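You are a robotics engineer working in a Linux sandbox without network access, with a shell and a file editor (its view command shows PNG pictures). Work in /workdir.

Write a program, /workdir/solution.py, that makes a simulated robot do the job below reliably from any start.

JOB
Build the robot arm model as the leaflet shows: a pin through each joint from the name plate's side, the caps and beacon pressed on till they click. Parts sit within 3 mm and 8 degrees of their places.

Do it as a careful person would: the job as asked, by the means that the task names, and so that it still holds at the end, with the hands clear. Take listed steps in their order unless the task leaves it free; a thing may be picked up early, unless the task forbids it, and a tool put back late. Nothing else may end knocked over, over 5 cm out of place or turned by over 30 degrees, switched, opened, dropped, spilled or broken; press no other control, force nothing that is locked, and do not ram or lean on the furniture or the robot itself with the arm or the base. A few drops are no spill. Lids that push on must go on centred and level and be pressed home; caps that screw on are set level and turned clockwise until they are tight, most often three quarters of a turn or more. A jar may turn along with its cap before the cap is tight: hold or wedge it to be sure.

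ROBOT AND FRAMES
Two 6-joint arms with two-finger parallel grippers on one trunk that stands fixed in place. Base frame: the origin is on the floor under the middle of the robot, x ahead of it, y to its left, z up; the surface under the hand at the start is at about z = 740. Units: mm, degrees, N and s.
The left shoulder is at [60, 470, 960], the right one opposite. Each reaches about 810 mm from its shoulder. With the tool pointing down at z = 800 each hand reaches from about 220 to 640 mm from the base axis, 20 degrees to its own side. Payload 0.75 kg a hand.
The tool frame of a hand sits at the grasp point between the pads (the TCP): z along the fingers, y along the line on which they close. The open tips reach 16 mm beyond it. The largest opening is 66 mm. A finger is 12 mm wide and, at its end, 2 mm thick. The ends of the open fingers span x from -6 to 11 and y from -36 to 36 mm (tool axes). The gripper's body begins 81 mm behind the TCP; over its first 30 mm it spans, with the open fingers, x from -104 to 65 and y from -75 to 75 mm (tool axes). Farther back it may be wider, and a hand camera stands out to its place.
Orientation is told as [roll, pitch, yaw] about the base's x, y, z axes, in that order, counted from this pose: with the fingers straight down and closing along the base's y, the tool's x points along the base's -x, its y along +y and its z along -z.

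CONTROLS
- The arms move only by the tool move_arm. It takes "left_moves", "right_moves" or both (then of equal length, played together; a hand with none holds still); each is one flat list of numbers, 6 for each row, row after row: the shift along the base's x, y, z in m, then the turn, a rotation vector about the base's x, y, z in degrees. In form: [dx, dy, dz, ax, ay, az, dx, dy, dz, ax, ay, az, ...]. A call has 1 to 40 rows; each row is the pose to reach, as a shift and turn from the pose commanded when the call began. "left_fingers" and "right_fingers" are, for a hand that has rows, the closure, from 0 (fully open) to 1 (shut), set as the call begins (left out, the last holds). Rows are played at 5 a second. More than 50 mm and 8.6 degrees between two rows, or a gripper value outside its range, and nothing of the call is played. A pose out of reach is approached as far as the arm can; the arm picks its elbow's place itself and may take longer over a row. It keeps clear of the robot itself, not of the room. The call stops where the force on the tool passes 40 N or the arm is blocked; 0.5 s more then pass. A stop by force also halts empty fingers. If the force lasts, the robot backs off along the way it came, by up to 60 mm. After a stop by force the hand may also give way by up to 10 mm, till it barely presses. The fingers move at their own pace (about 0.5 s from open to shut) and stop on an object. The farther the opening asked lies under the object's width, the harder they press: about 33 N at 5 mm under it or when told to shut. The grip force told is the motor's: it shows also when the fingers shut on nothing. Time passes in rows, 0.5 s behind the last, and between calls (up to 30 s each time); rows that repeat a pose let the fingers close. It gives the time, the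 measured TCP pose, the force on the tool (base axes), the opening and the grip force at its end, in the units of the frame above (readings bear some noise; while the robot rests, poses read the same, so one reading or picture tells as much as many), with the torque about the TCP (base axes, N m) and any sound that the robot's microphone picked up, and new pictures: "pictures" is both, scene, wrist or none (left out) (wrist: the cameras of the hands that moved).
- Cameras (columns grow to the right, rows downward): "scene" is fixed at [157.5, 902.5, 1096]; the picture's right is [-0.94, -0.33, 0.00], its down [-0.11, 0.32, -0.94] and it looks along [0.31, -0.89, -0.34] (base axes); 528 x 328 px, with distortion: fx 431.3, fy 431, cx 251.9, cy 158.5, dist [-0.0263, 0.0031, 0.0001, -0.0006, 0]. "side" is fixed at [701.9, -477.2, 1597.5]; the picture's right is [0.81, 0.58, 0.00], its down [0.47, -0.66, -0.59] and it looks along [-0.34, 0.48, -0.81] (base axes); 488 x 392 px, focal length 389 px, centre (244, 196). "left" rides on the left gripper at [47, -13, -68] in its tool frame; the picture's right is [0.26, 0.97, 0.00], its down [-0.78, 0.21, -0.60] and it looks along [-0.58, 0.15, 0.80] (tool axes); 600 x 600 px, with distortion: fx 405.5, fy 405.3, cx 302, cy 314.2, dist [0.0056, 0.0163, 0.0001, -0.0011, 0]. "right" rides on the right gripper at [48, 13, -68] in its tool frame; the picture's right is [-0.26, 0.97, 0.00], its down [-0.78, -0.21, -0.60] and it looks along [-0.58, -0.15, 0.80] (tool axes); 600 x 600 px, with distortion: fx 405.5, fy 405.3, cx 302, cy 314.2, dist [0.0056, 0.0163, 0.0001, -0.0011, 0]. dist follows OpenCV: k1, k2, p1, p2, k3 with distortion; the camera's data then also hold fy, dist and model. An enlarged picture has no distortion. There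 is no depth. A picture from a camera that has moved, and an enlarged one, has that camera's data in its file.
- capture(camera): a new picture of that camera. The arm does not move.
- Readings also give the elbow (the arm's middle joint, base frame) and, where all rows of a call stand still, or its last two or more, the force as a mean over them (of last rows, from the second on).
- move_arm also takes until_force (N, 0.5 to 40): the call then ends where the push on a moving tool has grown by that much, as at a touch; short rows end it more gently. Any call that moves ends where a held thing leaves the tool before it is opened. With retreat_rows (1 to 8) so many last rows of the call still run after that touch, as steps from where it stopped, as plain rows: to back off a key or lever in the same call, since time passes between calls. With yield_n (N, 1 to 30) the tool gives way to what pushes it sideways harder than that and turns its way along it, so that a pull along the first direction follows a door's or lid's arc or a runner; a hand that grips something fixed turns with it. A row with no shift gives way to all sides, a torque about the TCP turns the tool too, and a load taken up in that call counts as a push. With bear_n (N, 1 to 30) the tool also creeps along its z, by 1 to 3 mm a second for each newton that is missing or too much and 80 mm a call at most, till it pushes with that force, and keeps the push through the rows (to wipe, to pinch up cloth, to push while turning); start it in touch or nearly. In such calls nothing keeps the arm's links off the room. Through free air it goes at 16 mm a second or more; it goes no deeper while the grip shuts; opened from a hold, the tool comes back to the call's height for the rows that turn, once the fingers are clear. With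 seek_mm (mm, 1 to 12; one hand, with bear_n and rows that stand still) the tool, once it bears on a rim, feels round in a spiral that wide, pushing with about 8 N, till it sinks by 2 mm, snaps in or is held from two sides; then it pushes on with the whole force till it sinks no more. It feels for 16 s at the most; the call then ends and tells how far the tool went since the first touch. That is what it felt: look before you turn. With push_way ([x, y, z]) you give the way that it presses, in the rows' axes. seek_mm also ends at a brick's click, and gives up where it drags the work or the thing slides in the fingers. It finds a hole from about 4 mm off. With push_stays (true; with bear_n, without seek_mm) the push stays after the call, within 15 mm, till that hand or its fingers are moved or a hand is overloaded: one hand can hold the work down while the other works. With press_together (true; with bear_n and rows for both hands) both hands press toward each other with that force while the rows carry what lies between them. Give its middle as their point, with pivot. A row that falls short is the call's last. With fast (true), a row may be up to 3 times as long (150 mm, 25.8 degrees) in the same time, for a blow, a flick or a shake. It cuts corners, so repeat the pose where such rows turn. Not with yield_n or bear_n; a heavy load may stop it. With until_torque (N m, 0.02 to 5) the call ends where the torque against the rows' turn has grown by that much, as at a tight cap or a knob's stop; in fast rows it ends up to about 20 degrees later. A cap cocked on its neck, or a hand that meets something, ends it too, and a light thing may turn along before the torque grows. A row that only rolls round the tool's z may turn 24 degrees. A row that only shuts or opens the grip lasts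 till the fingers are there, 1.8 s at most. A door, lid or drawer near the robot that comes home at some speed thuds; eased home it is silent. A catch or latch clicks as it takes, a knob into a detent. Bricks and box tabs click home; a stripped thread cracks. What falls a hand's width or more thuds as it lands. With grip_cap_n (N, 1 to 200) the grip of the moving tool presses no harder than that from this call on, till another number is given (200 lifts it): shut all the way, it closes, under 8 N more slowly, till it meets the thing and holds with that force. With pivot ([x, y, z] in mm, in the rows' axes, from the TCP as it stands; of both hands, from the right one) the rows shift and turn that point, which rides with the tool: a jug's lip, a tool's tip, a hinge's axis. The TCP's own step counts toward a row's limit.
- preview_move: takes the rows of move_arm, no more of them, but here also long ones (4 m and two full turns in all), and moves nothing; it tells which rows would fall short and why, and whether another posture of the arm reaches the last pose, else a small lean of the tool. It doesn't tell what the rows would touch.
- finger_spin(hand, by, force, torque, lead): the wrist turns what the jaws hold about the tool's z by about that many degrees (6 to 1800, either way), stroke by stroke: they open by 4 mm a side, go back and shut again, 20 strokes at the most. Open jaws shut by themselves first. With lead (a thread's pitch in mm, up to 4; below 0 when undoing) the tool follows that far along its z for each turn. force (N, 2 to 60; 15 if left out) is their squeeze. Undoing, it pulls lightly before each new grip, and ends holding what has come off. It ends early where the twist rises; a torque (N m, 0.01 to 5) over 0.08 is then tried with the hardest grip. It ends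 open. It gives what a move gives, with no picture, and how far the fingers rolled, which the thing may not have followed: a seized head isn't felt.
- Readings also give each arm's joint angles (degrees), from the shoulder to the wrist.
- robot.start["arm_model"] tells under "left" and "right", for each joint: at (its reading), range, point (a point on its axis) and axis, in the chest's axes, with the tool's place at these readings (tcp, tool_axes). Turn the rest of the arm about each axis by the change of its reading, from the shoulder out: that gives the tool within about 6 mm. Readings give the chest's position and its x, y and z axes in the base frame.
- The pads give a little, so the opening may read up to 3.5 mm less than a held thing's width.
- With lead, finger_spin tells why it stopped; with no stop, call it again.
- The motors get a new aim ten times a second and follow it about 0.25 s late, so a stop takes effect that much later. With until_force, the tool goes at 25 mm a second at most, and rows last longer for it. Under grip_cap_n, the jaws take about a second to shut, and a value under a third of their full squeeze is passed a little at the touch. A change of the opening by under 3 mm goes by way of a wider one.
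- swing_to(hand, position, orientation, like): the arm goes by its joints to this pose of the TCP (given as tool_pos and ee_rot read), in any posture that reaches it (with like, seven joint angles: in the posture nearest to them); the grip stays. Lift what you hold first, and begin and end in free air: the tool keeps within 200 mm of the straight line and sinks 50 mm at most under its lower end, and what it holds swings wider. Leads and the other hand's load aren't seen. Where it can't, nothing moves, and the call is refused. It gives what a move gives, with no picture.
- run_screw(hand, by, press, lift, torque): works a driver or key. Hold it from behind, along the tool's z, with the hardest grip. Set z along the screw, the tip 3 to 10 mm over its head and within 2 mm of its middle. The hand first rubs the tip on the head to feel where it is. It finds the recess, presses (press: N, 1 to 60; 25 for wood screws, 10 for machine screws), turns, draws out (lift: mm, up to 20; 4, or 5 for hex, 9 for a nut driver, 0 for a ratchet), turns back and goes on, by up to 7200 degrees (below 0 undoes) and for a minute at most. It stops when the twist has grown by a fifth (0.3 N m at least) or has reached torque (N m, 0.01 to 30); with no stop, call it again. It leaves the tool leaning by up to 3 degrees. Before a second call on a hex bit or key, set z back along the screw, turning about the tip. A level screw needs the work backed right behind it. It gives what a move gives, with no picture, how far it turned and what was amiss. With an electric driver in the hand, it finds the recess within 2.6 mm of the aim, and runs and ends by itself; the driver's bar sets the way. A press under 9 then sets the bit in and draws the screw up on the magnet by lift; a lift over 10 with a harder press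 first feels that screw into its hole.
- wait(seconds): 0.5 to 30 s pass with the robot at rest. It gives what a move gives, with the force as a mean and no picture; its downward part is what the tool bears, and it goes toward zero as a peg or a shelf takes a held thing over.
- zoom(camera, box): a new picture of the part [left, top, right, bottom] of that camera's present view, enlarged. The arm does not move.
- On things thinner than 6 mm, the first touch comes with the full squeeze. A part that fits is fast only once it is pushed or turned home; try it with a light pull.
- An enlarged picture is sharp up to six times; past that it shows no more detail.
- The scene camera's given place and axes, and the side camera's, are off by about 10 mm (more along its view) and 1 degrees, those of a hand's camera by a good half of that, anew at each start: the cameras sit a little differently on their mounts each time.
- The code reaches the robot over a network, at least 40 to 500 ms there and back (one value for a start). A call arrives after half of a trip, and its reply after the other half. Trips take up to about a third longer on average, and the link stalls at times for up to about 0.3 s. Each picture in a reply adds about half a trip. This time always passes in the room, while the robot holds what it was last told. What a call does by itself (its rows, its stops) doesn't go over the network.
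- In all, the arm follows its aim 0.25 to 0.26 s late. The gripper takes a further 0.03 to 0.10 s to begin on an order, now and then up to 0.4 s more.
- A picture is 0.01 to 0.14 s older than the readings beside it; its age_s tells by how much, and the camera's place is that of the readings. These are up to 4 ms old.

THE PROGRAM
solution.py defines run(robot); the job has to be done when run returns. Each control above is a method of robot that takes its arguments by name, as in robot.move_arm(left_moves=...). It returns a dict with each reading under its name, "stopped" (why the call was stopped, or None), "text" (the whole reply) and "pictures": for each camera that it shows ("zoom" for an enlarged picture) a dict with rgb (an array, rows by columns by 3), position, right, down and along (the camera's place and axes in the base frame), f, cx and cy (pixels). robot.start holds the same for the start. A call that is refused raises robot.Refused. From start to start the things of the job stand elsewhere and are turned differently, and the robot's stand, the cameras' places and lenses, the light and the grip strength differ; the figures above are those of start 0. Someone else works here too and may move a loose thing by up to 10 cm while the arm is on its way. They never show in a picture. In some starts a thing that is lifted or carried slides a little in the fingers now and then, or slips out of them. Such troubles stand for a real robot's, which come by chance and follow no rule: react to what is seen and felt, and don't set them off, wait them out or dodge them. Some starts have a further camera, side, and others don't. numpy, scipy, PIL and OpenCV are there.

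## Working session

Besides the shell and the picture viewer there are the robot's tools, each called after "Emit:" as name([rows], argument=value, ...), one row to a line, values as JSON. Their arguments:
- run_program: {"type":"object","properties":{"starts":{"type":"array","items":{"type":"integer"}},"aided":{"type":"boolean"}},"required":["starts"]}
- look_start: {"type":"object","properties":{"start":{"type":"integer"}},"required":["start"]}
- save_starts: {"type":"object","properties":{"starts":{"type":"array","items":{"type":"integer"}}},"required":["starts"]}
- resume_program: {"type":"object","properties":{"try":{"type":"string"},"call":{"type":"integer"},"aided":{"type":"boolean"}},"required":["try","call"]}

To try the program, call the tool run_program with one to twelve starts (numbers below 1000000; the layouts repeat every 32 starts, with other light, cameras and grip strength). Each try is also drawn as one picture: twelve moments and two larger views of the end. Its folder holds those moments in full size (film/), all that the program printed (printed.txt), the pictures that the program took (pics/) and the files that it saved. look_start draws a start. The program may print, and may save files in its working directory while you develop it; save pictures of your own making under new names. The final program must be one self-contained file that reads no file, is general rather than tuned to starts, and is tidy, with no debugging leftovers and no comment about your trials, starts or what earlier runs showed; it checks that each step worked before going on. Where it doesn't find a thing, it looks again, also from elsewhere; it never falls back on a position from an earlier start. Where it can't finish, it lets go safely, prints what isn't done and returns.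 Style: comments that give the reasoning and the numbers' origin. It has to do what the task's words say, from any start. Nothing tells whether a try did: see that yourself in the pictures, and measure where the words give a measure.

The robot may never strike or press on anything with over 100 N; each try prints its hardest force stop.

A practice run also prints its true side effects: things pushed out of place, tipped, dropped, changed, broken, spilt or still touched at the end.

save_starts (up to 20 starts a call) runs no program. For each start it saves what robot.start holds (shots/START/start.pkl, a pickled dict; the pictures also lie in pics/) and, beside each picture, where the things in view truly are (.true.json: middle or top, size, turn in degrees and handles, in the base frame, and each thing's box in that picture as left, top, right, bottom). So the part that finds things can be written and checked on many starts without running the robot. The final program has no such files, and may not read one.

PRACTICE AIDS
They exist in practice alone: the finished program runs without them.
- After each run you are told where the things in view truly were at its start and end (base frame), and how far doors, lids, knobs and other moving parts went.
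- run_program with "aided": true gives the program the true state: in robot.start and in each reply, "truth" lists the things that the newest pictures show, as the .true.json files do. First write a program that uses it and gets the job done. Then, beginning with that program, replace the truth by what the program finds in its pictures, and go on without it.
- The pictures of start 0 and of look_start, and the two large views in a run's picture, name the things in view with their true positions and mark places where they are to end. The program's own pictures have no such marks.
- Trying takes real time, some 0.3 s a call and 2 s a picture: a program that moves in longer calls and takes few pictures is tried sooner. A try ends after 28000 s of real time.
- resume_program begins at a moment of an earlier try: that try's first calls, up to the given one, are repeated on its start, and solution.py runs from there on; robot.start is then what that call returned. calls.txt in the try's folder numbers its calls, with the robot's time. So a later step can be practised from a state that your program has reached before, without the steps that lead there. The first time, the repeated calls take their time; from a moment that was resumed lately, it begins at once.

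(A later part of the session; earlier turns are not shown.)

```bash
cd /workdir && sed -n 150,460p src/d_see.py
```

```text
        for stage, span in enumerate(np.geomspace(max(reach, 3 * fine), 3 * fine, 3)):
            points, uv, normal, outline, share = self.edges(thing, T, others)
            if len(points) < 12:
                return Fit(T)
            offset, strength = self.steps_across(colour, uv, normal, outline, int(span) + 1)
            J, away = np.c_[self.slopes(T, points, normal), outline], np.r_[own_step(expected, T), 0]
            # Samples of one edge err together, so that a whole shape counts like some forty free ones.
            worth = np.where(outline, 1.0, 0.3)
            worth *= 40 * share / worth.sum()
            # Parallel edges make false fits, so the first stage sets out from several poses at once.
            steps = drawn_from(np.linalg.inv(trust + J.T @ J / len(J) * (4 / span) ** 2), 1 if stage else 16)
            for blur in np.geomspace(max(span / 3.5, fine), max(span / 10, fine), 6):
                match = strength * np.exp(-0.5 * ((offset - (steps @ J.T)[..., None]) / blur) ** 2)
                weight = match / (match.sum(2, keepdims=True) + 0.2) * worth[:, None] / blur ** 2
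                firmness = (J.T * weight.sum(2)[:, None]) @ J
                steps = np.linalg.solve(firmness + trust, ((weight * offset).sum(2) @ J - trust @ away)[..., None])[..., 0]
            scores = match.max(2) @ worth / worth.sum() - 0.003 * (((away + steps) @ trust) * (away + steps)).sum(1)
            best = scores.argmax()
            T = stepped(T, steps[best, :6])
        F = firmness[best]
        return Fit(T, scores[best], F[:6, :6] - np.outer(F[6, :6], F[6, :6]) / (F[6, 6] + trust[6, 6]))

    def search(self, thing, poses, reach):
        """Slides each pose over a small copy of the picture by up to `reach` pixels; returns them, best match first."""
        middle = apply(poses[0], thing.shape.middle)
        centre, scale = self.project(middle), min(1.5, 32 * middle[2] / (self.f * thing.shape.radius))
        r = int(reach * scale) + 1
        half = r + 48
        grid = centre + np.stack(np.meshgrid(*[np.arange(-half, half + 1) / scale] * 2), -1)
        image = np.sqrt(sample(cv2.GaussianBlur(self.rgb, (0, 0), 0.45 / scale), grid).astype(np.float32) + 4) * 16
        dx, dy = cv2.Sobel(image, -1, 1, 0), cv2.Sobel(image, -1, 0, 1)
        edge = cv2.Canny(dx.astype(np.int16), dy.astype(np.int16), 18, 30, L2gradient=True) > 0
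        facing = 0.5 * np.arctan2(2 * (dx * dy).sum(2), (dx * dx - dy * dy).sum(2))
        colour, clear = cv2.GaussianBlur(self.coloured(thing), (0, 0), 0.7 / scale), sample(self.clear, grid) > 0
        maps = []
        for a in np.arange(16) * math.pi / 8:
            far = cv2.distanceTransform((~(edge & clear & (np.abs(np.cos(facing - a)) > 0.92))).astype(np.uint8), cv2.DIST_L2, 3)
            inside = sample(colour, grid - np.array([math.cos(a), math.sin(a)]) * 2 / scale)
            maps.append(np.where(clear, np.clip(1.15 - far / 2.6, 0, 1) * np.minimum(60 + 1.5 * inside, 255), 90).astype(np.uint8))
        windows = np.lib.stride_tricks.sliding_window_view(np.array(maps), (2 * r + 1, 2 * r + 1), axis=(1, 2))
        found = []
        for T in poses:
            T = turned_about(T, turn_onto(apply(T, thing.shape.middle), middle), np.zeros(3))
            _, uv, normal, outline, _ = self.edges(thing, T, most=130)
            u, v = np.clip(np.round((uv - centre) * scale) + 48, 0, 96).astype(int).T
            bins = np.round(np.arctan2(normal[:, 1], normal[:, 0]) * 8 / math.pi).astype(int) % 16
            hits = windows[bins, v, u]
            total = hits.sum(0, dtype=np.int32) + hits[outline].sum(0, dtype=np.int32)
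            at = centre + (np.array(np.unravel_index(total.argmax(), total.shape))[::-1] - r) / scale
            way = np.r_[(at - self.centre) / self.f, 1]
            found.append((total.max() / (1 + len(u) + outline.sum()), moved(T, way * middle[2] - middle)))
        return [T for _, T in sorted(found, key=lambda f: -f[0])]


class Belief:
    """One Kalman filter for the poses of all things, the arms' joint offsets and the cameras' places on the hands.

    Every thing fitted in a picture thus also calibrates the arm that took it, and what a hand holds, what it
    aims at and the hand itself end up right relative to each other, which is all that a fit needs.
    """

    log=[];strays=[]#DEV
    # Right fits score 0.5 to 0.9 and chance fits up to 0.25, or 0.45 when many places are tried.
    LIKELY, SURE, GOOD = 0.33, 0.45, 0.62

    def __init__(self, kit, arms):
        self.things = kit.things
        members = kit.things + [m for arm in arms for m in (arm, (arm, "usual"), (arm, "mount"), arm.jaws)]
        self.slot = {member: slice(6 * k, 6 * k + 6) for k, member in enumerate(members)}
        self.P = np.zeros((6 * len(members),) * 2)
        self.posture = {arm: np.full(6, 1e4) for arm in arms}
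        for arm in arms:
            self.put(arm.jaws, arm, arm.tool, 0.1, 0.05)
            self.doubt_calibration(arm)

    def reset(self, member, covariance):
        s = self.slot[member]
        self.P[s], self.P[:, s] = 0, 0
        self.P[s, s] = covariance

    def doubt_calibration(self, arm):
        self.reset((arm, "usual"), np.diag([0.8, 0.7, 0.9, 3, 1.8, 4]) ** 2)
        self.reset((arm, "mount"), np.diag([4, 4, 5, 0.7, 0.7, 0.7]) ** 2)

    def put(self, thing, parent, where, mm, degrees, frame=None):
        """Sets a thing's pose anew, with a doubt as for `shake`."""
        thing.parent, thing.local = parent, inv(parent.pose) @ where if parent else where
        self.reset(thing, 0)
        self.shake(thing, mm, degrees, frame)

    def shake(self, thing, mm, degrees, frame=None):
        """Allows that a thing has moved so much, along and about a frame's axes (else the robot's, at its middle)."""
        frame = pose(p=thing.middle) if frame is None else frame
        spread = lever(inv(thing.pose) @ frame) * np.r_[np.broadcast_to(mm, 3), np.broadcast_to(degrees, 3)]
        self.P[self.slot[thing], self.slot[thing]] += spread @ spread.T

    def loosen(self, root):
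        """After a touch the model may have slid on the table, and its parts may lean as far as their play lets them."""
        self.shake(root, (1, 1, 0), (0, 0, 0.7))
        for part in sorted(self.things, key=lambda t: len(t.chain)):
            if part.mate and part.parent is part.mate and root in part.chain:
                sideways = abs(part.seat[2, 2]) < 0.5   # nothing draws a pin or a cap home
                self.put(part, part.mate, part.goal @ shift(z=max(part.short, 0) * sideways), (0.3, 0.3, 1.5 if sideways else 0.3), 1.6,
                         part.goal @ shift(*part.tip + part.depth / 2 * Z))

    def visit(self, arm, reading):
        """A tenth of a degree of each offset changes with posture: what is known of that part fades as the arm moves."""
        keep = math.exp(-norm(reading - self.posture[arm]) / 40)
        self.posture[arm] = reading
        now, usual = self.slot[arm], self.slot[arm, "usual"]
        arm.offsets = keep * arm.offsets + (1 - keep) * arm.usual
        self.P[now] = keep * self.P[now] + (1 - keep) * self.P[usual]
        self.P[:, now] = keep * self.P[:, now] + (1 - keep) * self.P[:, usual]
        self.P[now, now] += (1 - keep ** 2) * 0.13 ** 2 * np.eye(6)

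    def levers(self, picture, thing):
        """How the thing's pose in the picture changes with each number in the filter."""
        arm, seen = picture.arm, picture.expects(thing)
        G = np.zeros((6, len(self.P)))
        G[:, self.slot[thing]], G[:, self.slot[arm, "mount"]] = np.eye(6), -lever(inv(seen))
        if thing.parent is not arm:
            back = inv(thing.pose)
            for link in thing.chain[1:]:
                G[:, self.slot[link]] = lever(back @ link.pose) @ (link.own_steps(link.q) if isinstance(link, Arm) else np.eye(6))
            G[:, self.slot[arm]] = -lever(inv(arm.mount @ seen)) @ arm.own_steps(picture.reading + arm.offsets)
        return G

    def correct(self, change):
        for member, s in self.slot.items():
            if isinstance(member, Arm):
                member.offsets, member.usual = member.offsets + change[s], member.usual + change[self.slot[member, "usual"]]
                member.mount = stepped(member.mount, change[self.slot[member, "mount"]])
            elif isinstance(member, Thing) and member.known:
                member.local = stepped(member.local, change[s])

    def learn(self, picture, thing, fit):
        for _ in range(2):   # large corrections are not quite linear
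            G = self.levers(picture, thing)
            shared = self.P @ G.T
            self.correct(shared @ np.linalg.solve(G @ shared, own_step(picture.expects(thing), fit.pose)))
        self.P -= shared @ np.linalg.solve(np.eye(6) + fit.firmness @ G @ shared, fit.firmness) @ shared.T
        self.P = (self.P + self.P.T) / 2

    def in_the_way(self, picture, thing, where):
        """The other things that may hide part of this one, with their poses."""
        middle, near = apply(where, thing.shape.middle), []
        for other in self.things:
            if other.known and other is not thing and thing is not picture.arm.jaws:
                T = picture.expects(other)
                centre = apply(T, other.shape.middle)
                share = np.clip(centre @ middle / (middle @ middle), 0, 1)
                if norm(centre - share * middle) < other.shape.radius + thing.shape.radius:
                    near.append((other, T))
        return near

    def share_shown(self, picture, thing):
        where = picture.expects(thing)
        middle = apply(where, thing.shape.middle)
        size = picture.f * thing.shape.radius / max(middle[2], 5)
        if middle[2] < 15 or np.abs(picture.project(middle) - SIZE / 2).max() > SIZE / 2 + size:
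            return 0.0
        return picture.edges(thing, where, self.in_the_way(picture, thing, where))[4]

    def match(self, picture, thing, start=None):
        """The best fit of a thing in a picture, within what is in doubt."""
        expected, G = picture.expects(thing), self.levers(picture, thing)
        doubt, others = G @ self.P @ G.T, self.in_the_way(picture, thing, expected)
        points, _, normal, _, _ = picture.edges(thing, expected, [])
        if not len(points):
            return Fit(expected)
        J = picture.slopes(expected, points, normal)
        reach = 3 * math.sqrt(np.quantile(((J @ doubt) * J).sum(1), 0.8))
        near = 6 + 0.15 * min(picture.f * thing.shape.radius / points[:, 2].mean(), 200)
        starts = [expected if start is None else start]
        if reach > near and start is None:
            starts += picture.search(thing, [stepped(expected, s) for s in drawn_from(doubt, 30)], min(reach, 200))[:3]
        return max((picture.fit(thing, T, expected, doubt, min(reach, near), others) for T in starts), key=lambda f: f.score)

    def observe(self, picture, thing, least=0.3, keen=False):
        """Looks for a thing where it should be, and learns from it.  Returns the score, None if too little shows.

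        If `keen`, a weaker match will do, and the thing is also sought farther off, in case it was pushed or has slid.
        """
        self.visit(picture.arm, picture.reading)
        share = self.share_shown(picture, thing)
        if share < least:
            return None
        fit = self.match(picture, thing)
        # A small part matches something nearly anywhere, so it takes more to believe that one has strayed.
        content, gain = (self.SURE, 0.2) if thing.mate else (self.GOOD, 0.12)
        if keen and fit.score < content and share > 2 * least:
            narrow = self.P.copy()
            self.shake(thing, *(((6, 6, 0), (0, 0, 4)) if not thing.mate else (2, 4) if thing.parent is thing.mate else (6, 12)))
            wider = self.match(picture, thing)
            if wider.score > max(fit.score + gain, self.SURE):
                self.strays.append((thing.name, round(100 * fit.score), own_step(fit.pose, wider.pose)))#DEV
                fit = wider
            else:
                self.P = narrow
        if fit.score > (self.LIKELY if keen else self.SURE):
            self.learn(picture, thing, fit)
        return fit.score

    def colour_map(self, thing, pictures, height):
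        """Points over the table, and how often each shows a thing's colour where no known thing accounts for it."""
        grid = np.stack(np.broadcast_arrays(np.arange(185, 900, CELL)[:, None], np.arange(-590, 550, CELL), height), -1)
        votes, views = np.zeros((2,) + grid.shape[:2], np.float32)
        for picture in pictures:
            free, colour = picture.clear.copy(), picture.coloured(thing)
            for other in self.things:
                if other.known and other is not thing:
                    where = picture.expects(other)
                    margin = 2 * picture.f / max(norm(where[:3, 3]), 50)
                    if other.mate or "paper" in other.colours:
                        picture.blank(free, other.shape.solids, where, margin)
                    else:   # parts may lie on a tray or on the base
                        beside = np.full_like(colour, 255)
                        picture.blank(beside, other.shape.solids, where, margin)
                        colour &= beside | ~picture.coloured(other)
            uv = picture.project(apply(inv(picture.pose), grid))
            shown = sample(free, uv)
            views += shown
            votes += shown * (sample(colour, uv) > 127)
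        return grid, votes / (views + 0.5)

    def find_leaflet(self, leaflet, pictures):
        """Its top is lost against the wall, but its foot is a step from wood to paper of known length."""
        grid, paper = self.colour_map(leaflet, pictures, TABLE)
        cells = np.stack(np.meshgrid(*[np.arange(-250, 251, CELL)] * 2, indexing="ij"), -1)
        matches = {}
        for yaw in range(-50, 51, 2):
            back, aside = np.moveaxis(cells @ rot(Z, yaw)[:2, :2], -1, 0)
            near = (np.abs(back) < 20) & (np.abs(aside) < 245)
            sheet = near & (back > 0) & (np.abs(aside) < 212)
            matches[yaw] = cv2.filter2D(paper, -1, sheet / sheet.sum() - (near & ~sheet) / (near & ~sheet).sum())
        yaw = max(matches, key=lambda a: matches[a].max())
        if matches[yaw].max() > 0.3:
            self.put(leaflet, None, pose(rot(Z, yaw), grid.reshape(-1, 3)[matches[yaw].argmax()]), 4, 1)
        return leaflet.known

    def spots(self, thing, pictures):
        """Where a thing may lie, by its colour; likeliest first."""
        grid, share = self.colour_map(thing, pictures, apply(thing.lying(thing.rests[0], (0, 0)), thing.shape.middle)[2])
        radius = thing.shape.radius / CELL
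        # A thing stands out from what is round it: a wide patch of its colour counts for little.
        share = cv2.GaussianBlur(share, (0, 0), 0.4 * radius) - 0.8 * cv2.GaussianBlur(share, (0, 0), 1.2 * radius)
        share[:2], share[-2:], share[:, :2], share[:, -2:] = 1, 1, 1, 1   # walls and floor peak at the border
        peaks = (share == cv2.dilate(share, np.ones((int(radius) | 3,) * 2))) & (share > 0.01) & (share < 1)
        return grid[peaks][np.argsort(-share[peaks])]

    def guesses(self, thing, picture, spot, mm, degrees):
        """Fits of a thing near a spot on the table, in each way that it can lie."""
        self.visit(picture.arm, picture.reading)
        camera = picture.pose
        eye, size = camera[:3, 3], picture.f * thing.shape.radius / max(apply(inv(camera), spot)[2], 50)
        for rest in thing.rests:
            same = sum(angle(rest @ T[:3, :3] @ rest.T @ Z, Z) < 1 for T in thing.twins)
            poses = [thing.lying(rot(Z, yaw) @ rest, spot) for yaw in np.arange(0, 360 / same, 10)]
            for T in camera @ picture.search(thing, inv(camera) @ poses, 0.8 * size + 4)[:3]:
                ray = apply(T, thing.shape.middle) - eye
                middle = eye + ray * (apply(poses[0], thing.shape.middle) - eye)[2] / ray[2]
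                self.put(thing, None, thing.lying(T[:3, :3], middle), (15, 15, mm), (degrees, degrees, 15))
                yield self.match(picture, thing, picture.expects(thing))

    def find(self, thing, pictures, mm=4, degrees=7, enough=SURE):
        """Looks for a thing all over the table, allowing it so much height and tilt.  Returns its score, 0 if it is not found."""
        best, before = (enough, None, None), (thing.parent, thing.local)
        for spot in self.spots(thing, pictures)[:6]:
            self.put(thing, None, thing.lying(thing.rests[0], spot), 0, 0)
            around = spot + np.c_[arc(thing.shape.radius), np.zeros(36)] * [[[0.5]], [[0.9]]]
            worth = {p: sample(p.clear, p.project(apply(inv(p.pose), around))).mean() ** 3 * self.share_shown(p, thing)
                     * p.f / norm(p.pose[:3, 3] - spot) for p in pictures}
            views = [p for p in sorted(worth, key=worth.get)[:-4:-1] if worth[p] > 0.3 * max(worth.values())]
            for fit in sorted(self.guesses(thing, views[0], spot, mm, degrees), key=lambda f: -f.score)[:3] if views else ():
                if fit.score > best[0] - 0.1:
                    self.put(thing, None, views[0].pose @ fit.pose, 2.5, 3)
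                    score = np.mean([fit.score] + [self.match(p, thing).score for p in views[1:]])
                    score *= min(1, 0.5 + self.share_shown(views[0], thing))
                    self.log.append((thing.name,spot,views[0],fit,score))#DEV
                    best = max(best, (score, thing.pose, views), key=lambda b: b[0])
            if best[0] > 0.72:
                break
        self.score = best[0]#DEV
        _, where, views = best
        if not views:
            thing.parent, thing.local = before
        elif thing.mate:
            self.put(thing, None, where, 3, 4)
        else:   # the base and the trays lie flat, which tells the arms where the table is
            self.put(thing, None, thing.lying(rot(Z, heading(where[:, 0])), apply(where, thing.shape.middle)), (30, 30, 0.1), (0.05, 0.05, 6))
        for picture in views or ():
            self.observe(picture, thing)
        if views and thing.mate:
            self.settle(thing)
        return best[0] if views else 0.0

    def settle(self, thing):
        """A part with nothing else near it lies on the table, which tells its height and tilt better than pictures do."""
        R = thing.pose[:3, :3]
        up = max((R @ twin[:3, :3] @ rest[2] for rest in thing.rests for twin in thing.twins), key=lambda v: v[2])
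        flat = thing.lying(turn_onto(up, Z) @ R, thing.middle)
        edges = apply(flat, thing.shape.edge)
        limit = 35 if all(t.known for t in self.things if t.mate) else 12   # else it may lie on a part that is not found yet
        if max(gap(flat, thing.pose)) < limit and all(t.shape.distance(apply(inv(t.pose), edges), 9).min() > 3
                                                      for t in self.things if t.known and t is not thing):
            self.put(thing, None, flat, (3, 3, 0.5), (1, 1, 4))

    def find_anyhow(self, thing, pictures):
        """A part that does not lie plainly on the table may lie on another."""
        score = self.find(thing, pictures)
        return thing.mate and score < self.GOOD and self.find(thing, pictures, 12, 16, max(score + 0.04, self.SURE)) or score
```

```bash
cd /workdir && sed -n 1,95p src/b_parts.py | cut -c1-200; cat dev/h.py; cat dev/t10.py; cat dev/t1.py
```

```text
from a_geom import *


# ----------------------------------------------------------------------------
# The kit.  All sizes are measured by fitting these shapes to enlarged pictures.
# Every part goes to its seat along its own -z.  In the base's frame x runs from
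# the post to the cube's pocket, and the name plate's side is -y.
# ----------------------------------------------------------------------------

TABLE = 740.0
CHEEK = 13.4   # half the width of a fork, outside
HOLE = 4.5     # radius of the pin holes


def peg(x, y, z0, z1):
    return lathed([(4, z0), (4, z1 - 1.2), (2.8, z1)], (x, y))


def tongue(x, z0, z1):
    """The 22 x 14 mm end that goes into a fork, chamfered at z1."""
    return np.vstack([box(11, 7, (z0, z1 - math.copysign(2.5, z1 - z0))), box(9, 5, (z1, z1))]) + (x, 0, 0)


def through(x, z, half):
    return [((x, s * half, z), (0, s, 0), HOLE) for s in (-1, 1)]


def fork(z, way):
    """Solids and bores of a fork with its hole at height z, open upward (way 1) or downward (-1)."""
    back = z - 23 * way
    cheek = np.vstack([arc(17, 0, 180 * way, (0, z)), [(-17, back), (17, back)]])
    solids = [plate(cheek, 7.4 * s, CHEEK * s) for s in (-1, 1)] + [box(11.4, 7.4, (back, z - 18 * way))]
    solids += [box((11.4 * s, 17 * s), 7.4, (back, z + 2 * way)) for s in (-1, 1)]
    return solids, through(0, z, CHEEK)


def pocket(centre, inner, zs, lead, wall=2.9):
    """Like a fence, with a lead-in at the top."""
    (a, b), at, (z0, z1) = inner, np.r_[centre, 0], zs
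    cut = ((0, z0), (0, z1 - lead), (lead, z1), (wall, z1), (wall, z0))
    return [at + [(x, s * (b + u), z) for x in (-a - wall, a + wall) for u, z in cut] for s in (-1, 1)] + \
           [at + [(s * (a + u), y, z) for y in (-b - lead, b + lead) for u, z in cut] for s in (-1, 1)]


def base_shape():
    return Shape([slab(rounded((-61.8, 132.2), (-58, 42), 14), 0, 14), lathed([(24, 14), (24, 22.5), (22.5, 24)]),
                  np.vstack([box(10, 10, (24, 38)), box(8, 8, (40, 40))]), peg(-42, -40, 14, 23)]
                 + pocket((109.4, 0), (11.5, 11.5), (14, 20), 1.5) + pocket((62.2, -46.1), (30.6, 3), (14, 22), 1.2), spacing=2.5)


def ring_shape():
    inner, outer = arc(24.6, 0, 360), arc(29, 0, 360)
    return Shape([slab(np.vstack([inner[i:i + 2], outer[i:i + 2]]), 0, 10) for i in range(36)], spacing=2.5)


def shoulder_shape():
    solids, bores = fork(40, 1)
    return Shape(solids + [lathed([(27, 0), (27, 17)]), slab(rounded((-55, -15), (-13, 13), 4), 0, 17), peg(-41, 0, 17, 29)], bores)


def upper_arm_shape():
    end = np.vstack([tongue(10, -37.6, -64), plate([(-1, -34)], -7, 7)])
    beam = plate([(21, -37.6), (-1, -34), (-21, 37.6), (1, 34)], -7, 7)
    return Shape([end, end * (-1, 1, -1), beam], through(10, -46, 7) + through(-10, 46, 7))


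def forearm_shape():
    solids, bores = fork(0, -1)
    solids += [box((-50, -17), 10, (6.2, 15)), peg(-37.1, 0, 15, 27), tongue(88.1, -8, 14),
               plate([(17, 0), (17, 22), (68.2, -8), (64, -28)], -7, 7),
               plate([(68.2, -8), (64, -28), (93.1, -28), (99.1, -22), (99.1, -8)], -7, 7)]
    return Shape(solids, bores + through(88.1, -4, 7))


def head_shape():
    solids, bores = fork(0, -1)
    solids += [box((17, 63), (7.4 * s, CHEEK * s), (3.2, 13.9)) for s in (-1, 1)]
    solids += [box(xs, 7.4, (3.2, 13.9)) for xs in ((17, 25.5), (34.5, 47.5), (56.5, 63))]
    return Shape(solids, bores)


def finger_tray_shape():
    across = pose(rot(Z, 90))
    solids = [slab(rounded((-93.7, 50.5), (-26, 211), 6), 0, 6)] + fence((-63.7, 175), (7.4, 11.4), 3.3, (6, 27))
    solids += [apply(across, tongue(0, 6, top)) + (x, y, 0) for x, y, top in ((-63.7, 72.6, 48), (21, 145, 60))]
    return Shape(solids + fence((-26.5, 0), (8.6, 5.7), 1.8, (6, 28)) + fence((26.5, 0), (8.6, 5.7), 1.8, (6, 28)), spacing=4)


def pin_tray_shape():
    cradle = [box((2, 7.5), 8, (6, 16))] + [box(xs, (9.5 * s, 11.8 * s), (6, 9)) for xs in ((-22, -14), (51, 63)) for s in (-1, 1)]
    solids = [slab(rounded((-35.5, 84.5), (-132, 84), 6), 0, 6)] + [solid + (0, y, 0) for solid in cradle for y in (-48, 0, 48)]
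    return Shape(solids + fence((24.5, -102), (30.6, 3), 3, (6, 14)), spacing=4)


def leaflet_shape():
import sys,pickle,glob,time,json
sys.path.insert(0,'/workdir/src')
import importlib
globals().update(vars(importlib.import_module(sorted(glob.glob('/workdir/src/*.py'))[-1].split('/')[-1][:-3])))
np.set_printoptions(precision=2,suppress=True,linewidth=200)
def sheet(ims,out='/workdir/pics/l1.png',cols=3,size=None):
    if size: ims=[cv2.resize(i,(size,size),interpolation=cv2.INTER_AREA) for i in ims]
    ims=ims+[ims[0]*0]*(-len(ims)%cols);cv2.imwrite(out,np.vstack([np.hstack(ims[i:i+cols]) for i in range(0,len(ims),cols)])[...,::-1])
def overlay(B,p,things):
    im=p.rgb.copy()
    for t in things:
        if t.known and B.share_shown(p,t)>0:
            T=p.expects(t)
            for u,v in np.round(p.edges(t,T,B.in_the_way(p,t,T),400)[1]).astype(int): im[v,u]=(255,0,255)
    return im
def survey_data(run):
    L=pickle.load(open(run+'/log.pkl','rb'));arms={n:Arm(n) for n in('left','right')};P=[];truth={}
    for e in L:
        a=arms[e['arm']];a.reading=e['reading'];a.width=e['width'];P.append(Picture(a,{**e['shot'],'rgb':cv2.imdecode(e['shot']['rgb'],1)}))
        for t in e['truth'] or []: truth[t['name'],tuple(t['centre'])]=t
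    return list(arms.values()),P,list(truth.values())
RUNS=sorted(glob.glob('/workdir/runs/01[89]_*'))
class Off:
    """offline state at a picture of a dev run"""
    def __init__(s,run):
        s.run=glob.glob(f'/workdir/runs/{run}*')[0];s.kit=Kit();s.arms=[Arm('left'),Arm('right')]
        for a in s.arms: a.reading=np.array([0,0,90,0,60,0.])
        s.B=Belief(s.kit,s.arms);s.pl=Planner(s.kit,s.arms)
        s.ns=sorted(int(f.split('/')[-1][:-4]) for f in glob.glob(s.run+'/ov/*.pkl'))
        s.files=dict(zip(s.ns[::-1],sorted(glob.glob(s.run+'/pics/*_zoom.png'),key=lambda f:-int(f.split('/')[-1].split('_')[0]))))
        s.N={t.name:t for t in s.kit.things+s.arms+[a.jaws for a in s.arms]}
    def load(s,n,kind='ov'):
        S=s.S=pickle.load(open(f'{s.run}/{kind}/{n}.pkl','rb'));N=s.N;s.B.P=S['P'].astype(float)
        for k,(p,l) in S['things'].items(): N[k].parent,N[k].local=N.get(p),l
        for k,(f,h,q,pk,rd,w) in S['arms'].items(): a=N[k];a.__dict__.update(f);a.held=N.get(h);s.B.posture[a]=q;a.reading=rd;a.width=w
        if kind=='ov':
            p=Picture(N[S['arm']],{**S['shot'],'rgb':cv2.imread(s.files[n])[...,::-1].copy()});p.arm.reading=p.reading;s.blank(p);return p
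    def blank(s,p): p.blank_hands(s.arms[p.arm is s.arms[0]])
def sends(run):
    L=[]
    for r in sorted(glob.glob(f'/workdir/runs/{run}*/sends.pkl')):
        f=open(r,'rb')
        while True:
            try: L.append({**pickle.load(f),'run':r.split('/')[-2]})
            except EOFError: break
    return L
I=lambda v:(np.asarray(v)*100).round().astype(int)
from t1 import *
import c_arm
def rough(thing,turns,back):
    up = thing.pose[2, :3];found=[]
    for g in grasps(thing):
      for twin in thing.twins[:2]:
        T=twin@g.tool
        if T[:3,2]@up<-0.3:
          for turn in turns:
            U=turned_about(T, rot(up, turn), apply(T, (PAD, 0, 9)));h=U[:3,2]-up*(up@U[:3,2])
            found.append(Grasp(moved(U,-back*h/0.75),g.width,g.cost+abs(turn)/4,12));found[-1].turn=turn
    return [g for g in found if g.clears(thing)]
for run,n,name in (('039_start26',117,'cube'),('039_start26',152,'cube'),('039_start31',143,'shoulder')):
    o=Off(run);o.load(n,'ck');t=o.N[name];pl=o.pl;st=Station(t.pose);print(run,t.middle)
    for hi,back in ((68.5,0),(69.7,0),(68.5,6),(69.7,6)):
        HIGHEST[1]=hi;options=rough(t,(-44,-33,-22,-11,0,11,22,33,44),back);own,cost=pl.reach_costs(t,[st],options);tools=st.pose@own
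        for a,arm in enumerate(o.arms):
            c=cost[0,a];L=[(c[tw,g]+pl.tightness(t,tools[tw,g],options[g],st.away),options[g].turn,round(angle(tools[tw,g][:3,2],-Z)),arm.joints_for(tools[tw,g])[0].round()) for tw,g in np.argwhere(c<np.inf)]
            print('  ',hi,back,arm.name,len(L),sum(l[0]<np.inf for l in L),*(min(L,key=lambda l:l[0]) if L else ()))
from h import *
np.set_printoptions(precision=1,suppress=True,linewidth=200)
def why(o,thing,station):
    pl=o.pl;options=grasps(thing);own,cost=pl.reach_costs(thing,[station],options);tools=station.pose@own
    for a,arm in enumerate(o.arms):
        c=cost[0,a];idx=np.argwhere(c<np.inf);print(arm.name,len(idx),c.min())
        L=[]
        for tw,g in idx:
            t=pl.tightness(thing,tools[tw,g],options[g],station.away)
            if t<np.inf: L.append((c[tw,g]+t,t,tools[tw,g][:3,2],arm.joints_for(tools[tw,g])[0]))
        for l in sorted(L,key=lambda l:l[0])[:4]: print('  ',*l)
    L=[(t,tools[tw,g][:3,2].round(2),[arm.joints_for(tools[tw,g])[0].round() for arm in o.arms]) for tw in range(0,len(own)) for g in range(len(options)) if tools[tw,g][2,2]<0.2 and (t:=pl.tightness(thing,tools[tw,g],options[g],station.away))<np.inf]
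    print('free',len(L))
    for l in L[::max(1,len(L)//12)]: print('   ',*l)
if __name__=='__main__':
    o=Off('036_start19');o.load(614,'ck');why(o,o.kit.beacon,o.pl.seat(o.kit.beacon))
    o=Off('036_start21');o.load(195,'ck');t=o.kit.upper_arm;why(o,t,Station(t.pose));print([x.name for x in o.pl.loose_parts(t)])
```

```bash
cd /workdir && sed -n 95,238p src/b_parts.py | cut -c1-220; cat dev/wrap.py
```

```text
def leaflet_shape():
    """An A3 sheet leaning back by 30 degrees, with its stand behind it and some millimetres to spare."""
    return Shape([plate([(-8, 0), (148, 270), (180, 0)], -224, 224)], spacing=20)


class Thing:
    """A thing on the table, and where it is taken to be."""

    def __init__(self, name, shape, colours, rests=(np.eye(3),), twins=(Z, 1), holds=(), steady=1):
        self.name, self.shape, self.colours = name, shape, colours
        self.rests, self.steady = rests, steady   # how it can lie, but for its heading; in the first so many it may be laid down
        self.falls = ()   # its own directions that can point up after a fall, besides those of its rests
        axis, count = twins
        self.twins = np.array([pose(rot(axis, 360 * k / count)) for k in range(count)])   # turns that leave it the same
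        self.round = count > 4
        self.holds = holds   # (point between the pads, line on which they close, width there, how much worse than the best)
        self.parent, self.local = None, None   # the thing or hand that carries it (None: the table), and its pose there
        self.goes_on(None, None, 0)

    def goes_on(self, mate, seat, depth, tip=(0, 0, 0)):
        """Its seat in the mate's frame, how far short of the seat the two can first touch, and its own point that does."""
        self.mate, self.seat, self.depth, self.tip = mate, seat, depth, np.array(tip)
        return self

    @property
    def known(self):
        return self.local is not None

    @property
    def pose(self):
        return self.parent.pose @ self.local if self.parent else self.local

    @property
    def chain(self):
        """Itself and all that carries it."""
        return [self] + (self.parent.chain if self.parent else [])

    @property
    def middle(self):
        return apply(self.pose, self.shape.middle)

    @property
    def goal(self):
        return self.mate.pose @ self.seat

    @property
    def short(self):
        """How far it is from its seat, along its way there."""
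        return (inv(self.goal) @ self.pose)[2, 3]

    def lying(self, R, spot):
        """Its pose when it lies on the table, turned by R, with its middle over a spot."""
        x, y = np.asarray(spot)[:2] - (R @ self.shape.middle)[:2]
        return pose(R, (x, y, TABLE - (self.shape.corners @ R[2]).min()))

    def allow_any_rest(self):
        self.rests, self.falls = self.rests + tuple(turn_onto(up, Z) for up in self.falls), ()

    def twin_near(self, where, like):
        """Of the poses that are the same as `where` for this thing, the one turned most like `like`."""
        if self.round:
            return pose(turn_onto(like[:3, 2], where[:3, 2]) @ like[:3, :3], where[:3, 3])
        return min(where @ self.twins, key=lambda T: gap(T, like)[1])


class Kit:
    """All things of the job, and the seats that the leaflet gives them."""

    def __init__(self):
        def drum(name, shape, colours, height, width, rests=(np.eye(3),), steady=1):
            return Thing(name, shape, colours, rests, (Z, 24), [((0, 0, height), Y, width, 0)], steady)

        flat, flipped, sides = np.eye(3), rot(X, 180), (rot(X, 90), rot(X, -90))
        self.base = Thing("base", base_shape(), ("slate",),
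                          holds=[((0, 0, 32), X, 20, 0), ((0, 0, 32), Y, 20, 0)] + [((0, 0, 21), rot(Z, a) @ X, 48, 1) for a in (30, 60, 120, 150)])
        self.finger_tray = Thing("finger tray", finger_tray_shape(), ("grey",))
        self.pin_tray = Thing("pin tray", pin_tray_shape(), ("grey",))
        self.leaflet = Thing("leaflet", leaflet_shape(), ("paper",))

        self.ring = drum("ring", ring_shape(), ("mint",), 7.5, 58).goes_on(self.base, shift(z=14), 26)
        self.cube = Thing("cube", Shape([box(10.9, 10.9, (0.1, 21.9))], spacing=1), ("yellow",), twins=(Z, 4),
                          holds=[((0, 0, 16.5), Y, 22, 0)]).goes_on(self.base, shift(109.4, 0, 14), 6)
        self.shoulder = Thing("shoulder", shoulder_shape(), ("green",),
                              holds=[((0, 0, 33), Y, 2 * CHEEK, 0), ((0, 0, 33), X, 34, 0)]
                              + [((0, 0, 11), rot(Z, a) @ Y, 54, 1.5) for a in (-40, -20, 20, 40)]).goes_on(self.base, shift(z=24), 16)
        socket = [((0, 0, 0), -Z, 4.6)]
        self.motor = drum("motor", Shape([lathed([(12.1, 0), (12.1, 24)]), domed(12, 24, 29, 1.8)], socket, 1), ("black", "steel"), 17, 24)
        self.motor.goes_on(self.shoulder, shift(-41, 0, 17), 12)
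        beam = rot(Y, -15.6)
        self.upper_arm = Thing("upper arm", upper_arm_shape(), ("cream",), sides, (Y, 2),
                               [(beam @ (0, y, z), beam @ X, 20.2, z / 40) for y in (-2, 2) for z in (0, 20)]
                               + [((-10, y, 49), X, 22, 1.5) for y in (-2, 2)], 2)
        self.upper_arm.goes_on(self.shoulder, shift(-10, 0, 86), 35, (10, 0, -64))
        self.forearm = Thing("forearm", forearm_shape(), ("green",), (rot(Y, -10),) + sides,
                             holds=[((6, 0, 12), Y, 2 * CHEEK, 0), ((32, 0, 3), Y, 14, 0.5), ((38, 0, -1.4), rot(Y, 30.6) @ Z, 19, 1.5),
                                    ((88.1, 0, 3), X, 22, 4)], steady=3)
        self.forearm.goes_on(self.upper_arm, shift(-10, 0, 46), 35, (0, 0, -17))
        self.weight = drum("counterweight", Shape([lathed([(10, 0), (10, 14)])], socket + [((0, 0, 14), Z, 4.6)], 1), ("steel",), 10.5, 20)
        self.weight.goes_on(self.forearm, shift(-37.1, 0, 15), 12)
        self.head = Thing("gripper head", head_shape(), ("cream",), (rot(Y, 18),) + sides + (flipped, flipped @ rot(Y, -11)),
                          holds=[((5, 0, 11), Y, 2 * CHEEK, 0), ((41, 0, 8.5), Y, 2 * CHEEK, 1), ((41, 0, 8.5), Z, 10.7, 1.5),
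                                 ((0, 0, 21), X, 34, 3)], steady=4)
        self.head.goes_on(self.forearm, shift(88.1, 0, -4), 35, (0, 0, -17))
        finger = Shape([box(5.9, 11.9, (0, 9.9)), np.vstack([box(4, 7, (0, -39)), box(2, 4, (-47, -47))])], spacing=1)
        holds = [((x, 0, 7), Y, 24, abs(x)) for x in (-3, 0, 3)] + [((0, 0, 7), X, 12, 0), ((0, 0, -16), X, 8, 1), ((0, 0, -17), Y, 14, 1)]
        self.fingers = [Thing(name, finger, ("orange",), (rot(Y, 87),), (Z, 2), holds)
                        .goes_on(self.head, shift(x, 0, 13.9), 47, (0, 0, -47)) for name, x in (("inner finger", 30), ("outer finger", 52))]
        self.beacon = drum("beacon", Shape([lathed([(10, 0), (10, 9)]), domed(9.9, 9, 27, 7.6)], socket, 1), ("red", "black"), 14, 20)
        self.beacon.goes_on(self.base, shift(-42, -40, 14), 9)
        sign = Shape([slab(rounded((-2.5, 2.5), (0, 30), 1.1), -30, 30)[:, [2, 0, 1]]])   # lettered on both faces
        self.name_plate = Thing("name plate", sign, ("green",), sides[1:], (Z, 2),
                                [((0, 0, 23), Y, 5, 0)] + [((0, y, 25), X, 60, abs(y)) for y in (-6.5, 0, 6.5)])
        self.name_plate.goes_on(self.base, shift(62.2, -46.1, 14), 8)

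        pin = Shape([lathed([(11, 8), (11, 0)]), lathed([(4, 0), (4, -27), (3, -28)]),
                     lathed([(3, -28), (3, -33.5), (2, -35)])], spacing=1)
        cap = Shape([domed(11, 0, 11, 1.4)], [((0, 0, 0), -Z, 3.4)], 1)
        self.pins, self.caps = [], []
        for joint, outer, z in (("shoulder", self.shoulder, 40), ("elbow", self.forearm, 0), ("wrist", self.head, 0)):
            self.pins.append(drum(joint + " pin", pin, ("black",), 7, 22, (rot(X, 77),)))
            self.pins[-1].goes_on(outer, pose(rot(X, 90), (0, -CHEEK, z)), 35, (0, 0, -35))
            self.caps.append(drum(joint + " cap", cap, ("blue",), 7, 22, (flat, sides[0], flipped), 2))
            self.caps[-1].holds.append(((0, 0, 9), Y, 22, 1))
            self.caps[-1].goes_on(outer, pose(rot(X, -90), (0, 28 - CHEEK, z - 0.3)), 7)   # a pin lies low in its hole

        # The faces of each part's hull that have its centre of mass over them.
        self.shoulder.falls = (-93, 25, -27), (-93, -25, -27), (27, 92, -29), (27, -92, -29), (59, 0, -81)
        self.upper_arm.falls, self.forearm.falls, self.motor.falls = [(98, 0, 20)], [(-11, 0, -99)], (X, -Z)
        self.weight.falls = self.head.falls = self.beacon.falls = [X]
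        for part in self.pins + self.fingers:
            part.falls = [-Z] + [(0, 99, 12)] * (part in self.fingers)

        joints = list(zip(self.pins, self.caps))
        self.parts = [self.ring, self.cube, self.shoulder, self.motor, self.upper_arm, *joints[0], self.forearm, *joints[1],
                      self.weight, self.head, *joints[2], *self.fingers, self.beacon, self.name_plate]   # in the leaflet's order
        self.cap_of, self.pin_of = dict(joints), dict(zip(self.caps, self.pins))
        self.things = [self.base, self.finger_tray, self.pin_tray, self.leaflet, *self.parts]
        # Where the trays keep their parts.
        self.cradles = {self.name_plate: (self.pin_tray, pose(rot(Z, 180), (24.5, -102, 6)))}
        for k in range(3):
            self.cradles[self.pins[k]] = (self.pin_tray, pose(rot(Y, -90), (-13.5, 48 * k - 48, 17)))
            self.cradles[self.caps[k]] = (self.pin_tray, pose(rot(Y, 90), (51.3, 48 * k - 48, 17)))
        for k in range(2):
            self.cradles[self.fingers[k]] = (self.finger_tray, pose(rot(Z, 90), (53 * k - 26.5, 0, 53)))
import pickle, time, os, traceback

np.set_printoptions(precision=1, suppress=True, linewidth=200)
class Proxy:
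    def __init__(s, robot, n=0): s.r, s.n, s.t, s.truth, s.start, s.Refused, s.log = robot, n, 0, None, robot.start, robot.Refused, open('replies.txt', 'w')
    def __getattr__(s, name):
        f = getattr(s.r, name)
        def call(**k):
            s.n += 1
            r = f(**k); s.t = r.get('t') or s.t; s.truth = r.get('truth') or s.truth; s.reply = r
            print(s.n, name, {a: (b if np.isscalar(b) else len(b) // 6) for a, b in k.items()}, ' | '.join(l for l in r['text'].split('\n') if not l.startswith(('chest', 'left_elbow', 'right_elbow', 'truth')))[:1100] if name != 'zoom' else r['text'][:200].replace('\n',' ') * ('heard' in r['text'] or s.n % 200 == 28), file=s.log, flush=True)
            return r
        return call
ARMF = 'mount offsets usual white aim way trim opening way_out'.split()
class Dev(Job):
    def __init__(s, robot):
        s.px = Proxy(robot); s.out = open('log.txt', 'w'); os.makedirs('ov', exist_ok=True); os.makedirs('ck', exist_ok=True)
        if RESUME:
            S = pickle.load(open(RESUME, 'rb')); s.px.start = {**robot.start, 'pictures': S['shots']}
        Job.__init__(s, s.px)
        if RESUME: s.load(S); s.px.n = S['n']
        send = s.rig.send; s.sends = open('sends.pkl', 'wb')
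        def logged(arm, commands, width=None, free=True, **k):
            b, tr, a0 = arm.reading, arm.trim, arm.aim; r = send(arm, commands, width, free, **k)
            pickle.dump(dict(n=s.px.n, arm=arm.name, aim0=a0, cmds=np.array(commands), before=b, after=arm.reading, way=arm.way, trim=tr, free=free, held=arm.held and arm.held.name, offsets=arm.offsets, by=traceback.extract_stack()[-3].name + '/' + traceback.extract_stack()[-2].name), s.sends); s.sends.flush()
            return r
        s.rig.send = logged
    def say(s, *w): print(f'{s.px.n} {s.px.t:.0f}s', *[round(x, 1) if isinstance(x, (float, np.floating)) else x for x in w], file=s.out, flush=True)
    def state(s):
        A = s.rig.arms
        return dict(n=s.px.n, P=s.belief.P.copy(), things={t.name: (t.parent and t.parent.name, t.local) for t in s.kit.things + [a.jaws for a in A]},
                    arms={a.name: ({f: getattr(a, f) for f in ARMF}, a.held and a.held.name, s.belief.posture[a], a in s.parked, a.reading, a.width) for a in A},
                    shots={k: {**v, 'rgb': None} for k, v in s.px.start['pictures'].items()}, extra={k: [t.name for t in getattr(s, k)] for k in ('doubtful', 'unclicked')}, placed=s.base_placed, path=s.planner.base_path, rests={t.name: t.rests for t in s.kit.parts}, rng=RANDOM.bit_generator.state)
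    def load(s, S):
        N = {t.name: t for t in s.kit.things + list(s.rig.arms) + [a.jaws for a in s.rig.arms]}; s.belief.P = S['P'].astype(float)
        for n, (p, l) in S['things'].items(): N[n].parent, N[n].local = N.get(p), l
        for n, (f, h, q, pk, rd, w) in S['arms'].items():
            a = N[n]; a.__dict__.update(f); a.held = N.get(h); s.belief.posture[a] = q
            if pk: s.parked.add(a)
        for n, v in S.get('rests', {}).items(): N[n].rests = v
        for k, v in S['extra'].items(): setattr(s, k, {N[n] for n in v})
        s.base_placed, s.planner.base_path, RANDOM.bit_generator.state = S['placed'], S['path'], S['rng']
    def step(s, part, shaken):
        s.save(part.name + ' shaken' * shaken); s.shakes = getattr(s, 'shakes', 0) + shaken
        if s.shakes > MAXSHAKE or s.px.n > MAXCALL or os.path.exists('/workdir/STOP'): raise RuntimeError('dev stop')
    def save(s, tag):
        pickle.dump(s.state(), open(f'ck/{s.px.n}.pkl', 'wb')); s.say('CHECKPOINT', tag, f'cpu {time.process_time():.0f}')
    def picture(s, arm, round_about=None):
        S = s.state(); p = Job.picture(s, arm, round_about); shot = s.px.reply['pictures']['zoom']
        S['P'] = S['P'].astype(np.float32); S.update(arm=arm.name, shot={**shot, 'rgb': None}, truth=s.px.truth)
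        pickle.dump(S, open(f'ov/{s.px.n}.pkl', 'wb'))
        return p
    def study(s, p, *wanted):
        r = Job.study(s, p, *wanted); p, sc = s.last; arm = p.arm
        s.say('   look', arm.name[0], ' '.join(f"{'*' * (t in wanted)}{''.join(w[:3] for w in t.name.split())}:{v and round(v * 100)}" for t, v in sc.items() if v is not None or t in wanted))
        s.draw(p, sc)
        while s.belief.strays: s.say('stray', *s.belief.strays.pop(0))
        return r
    def draw(s, p, things):
        im = p.rgb.copy()
        for t in things:
            if t.known and s.belief.share_shown(p, t) > 0:
                T = p.expects(t)
                u, v = np.round(p.edges(t, T, s.belief.in_the_way(p, t, T), 400)[1]).astype(int).T
                im[v, u] = im[v + 1, u] = im[v, u + 1] = (255, 0, 255)
        cv2.imwrite(f'ov/{s.px.n}.jpg', im[..., ::-1], [1, 92])
def run(robot):
    job = Dev(robot)
    try: script(job)
    except Exception:
        job.say(traceback.format_exc()[-1500:]); print(traceback.format_exc()[-80:])
    job.save('end')
```

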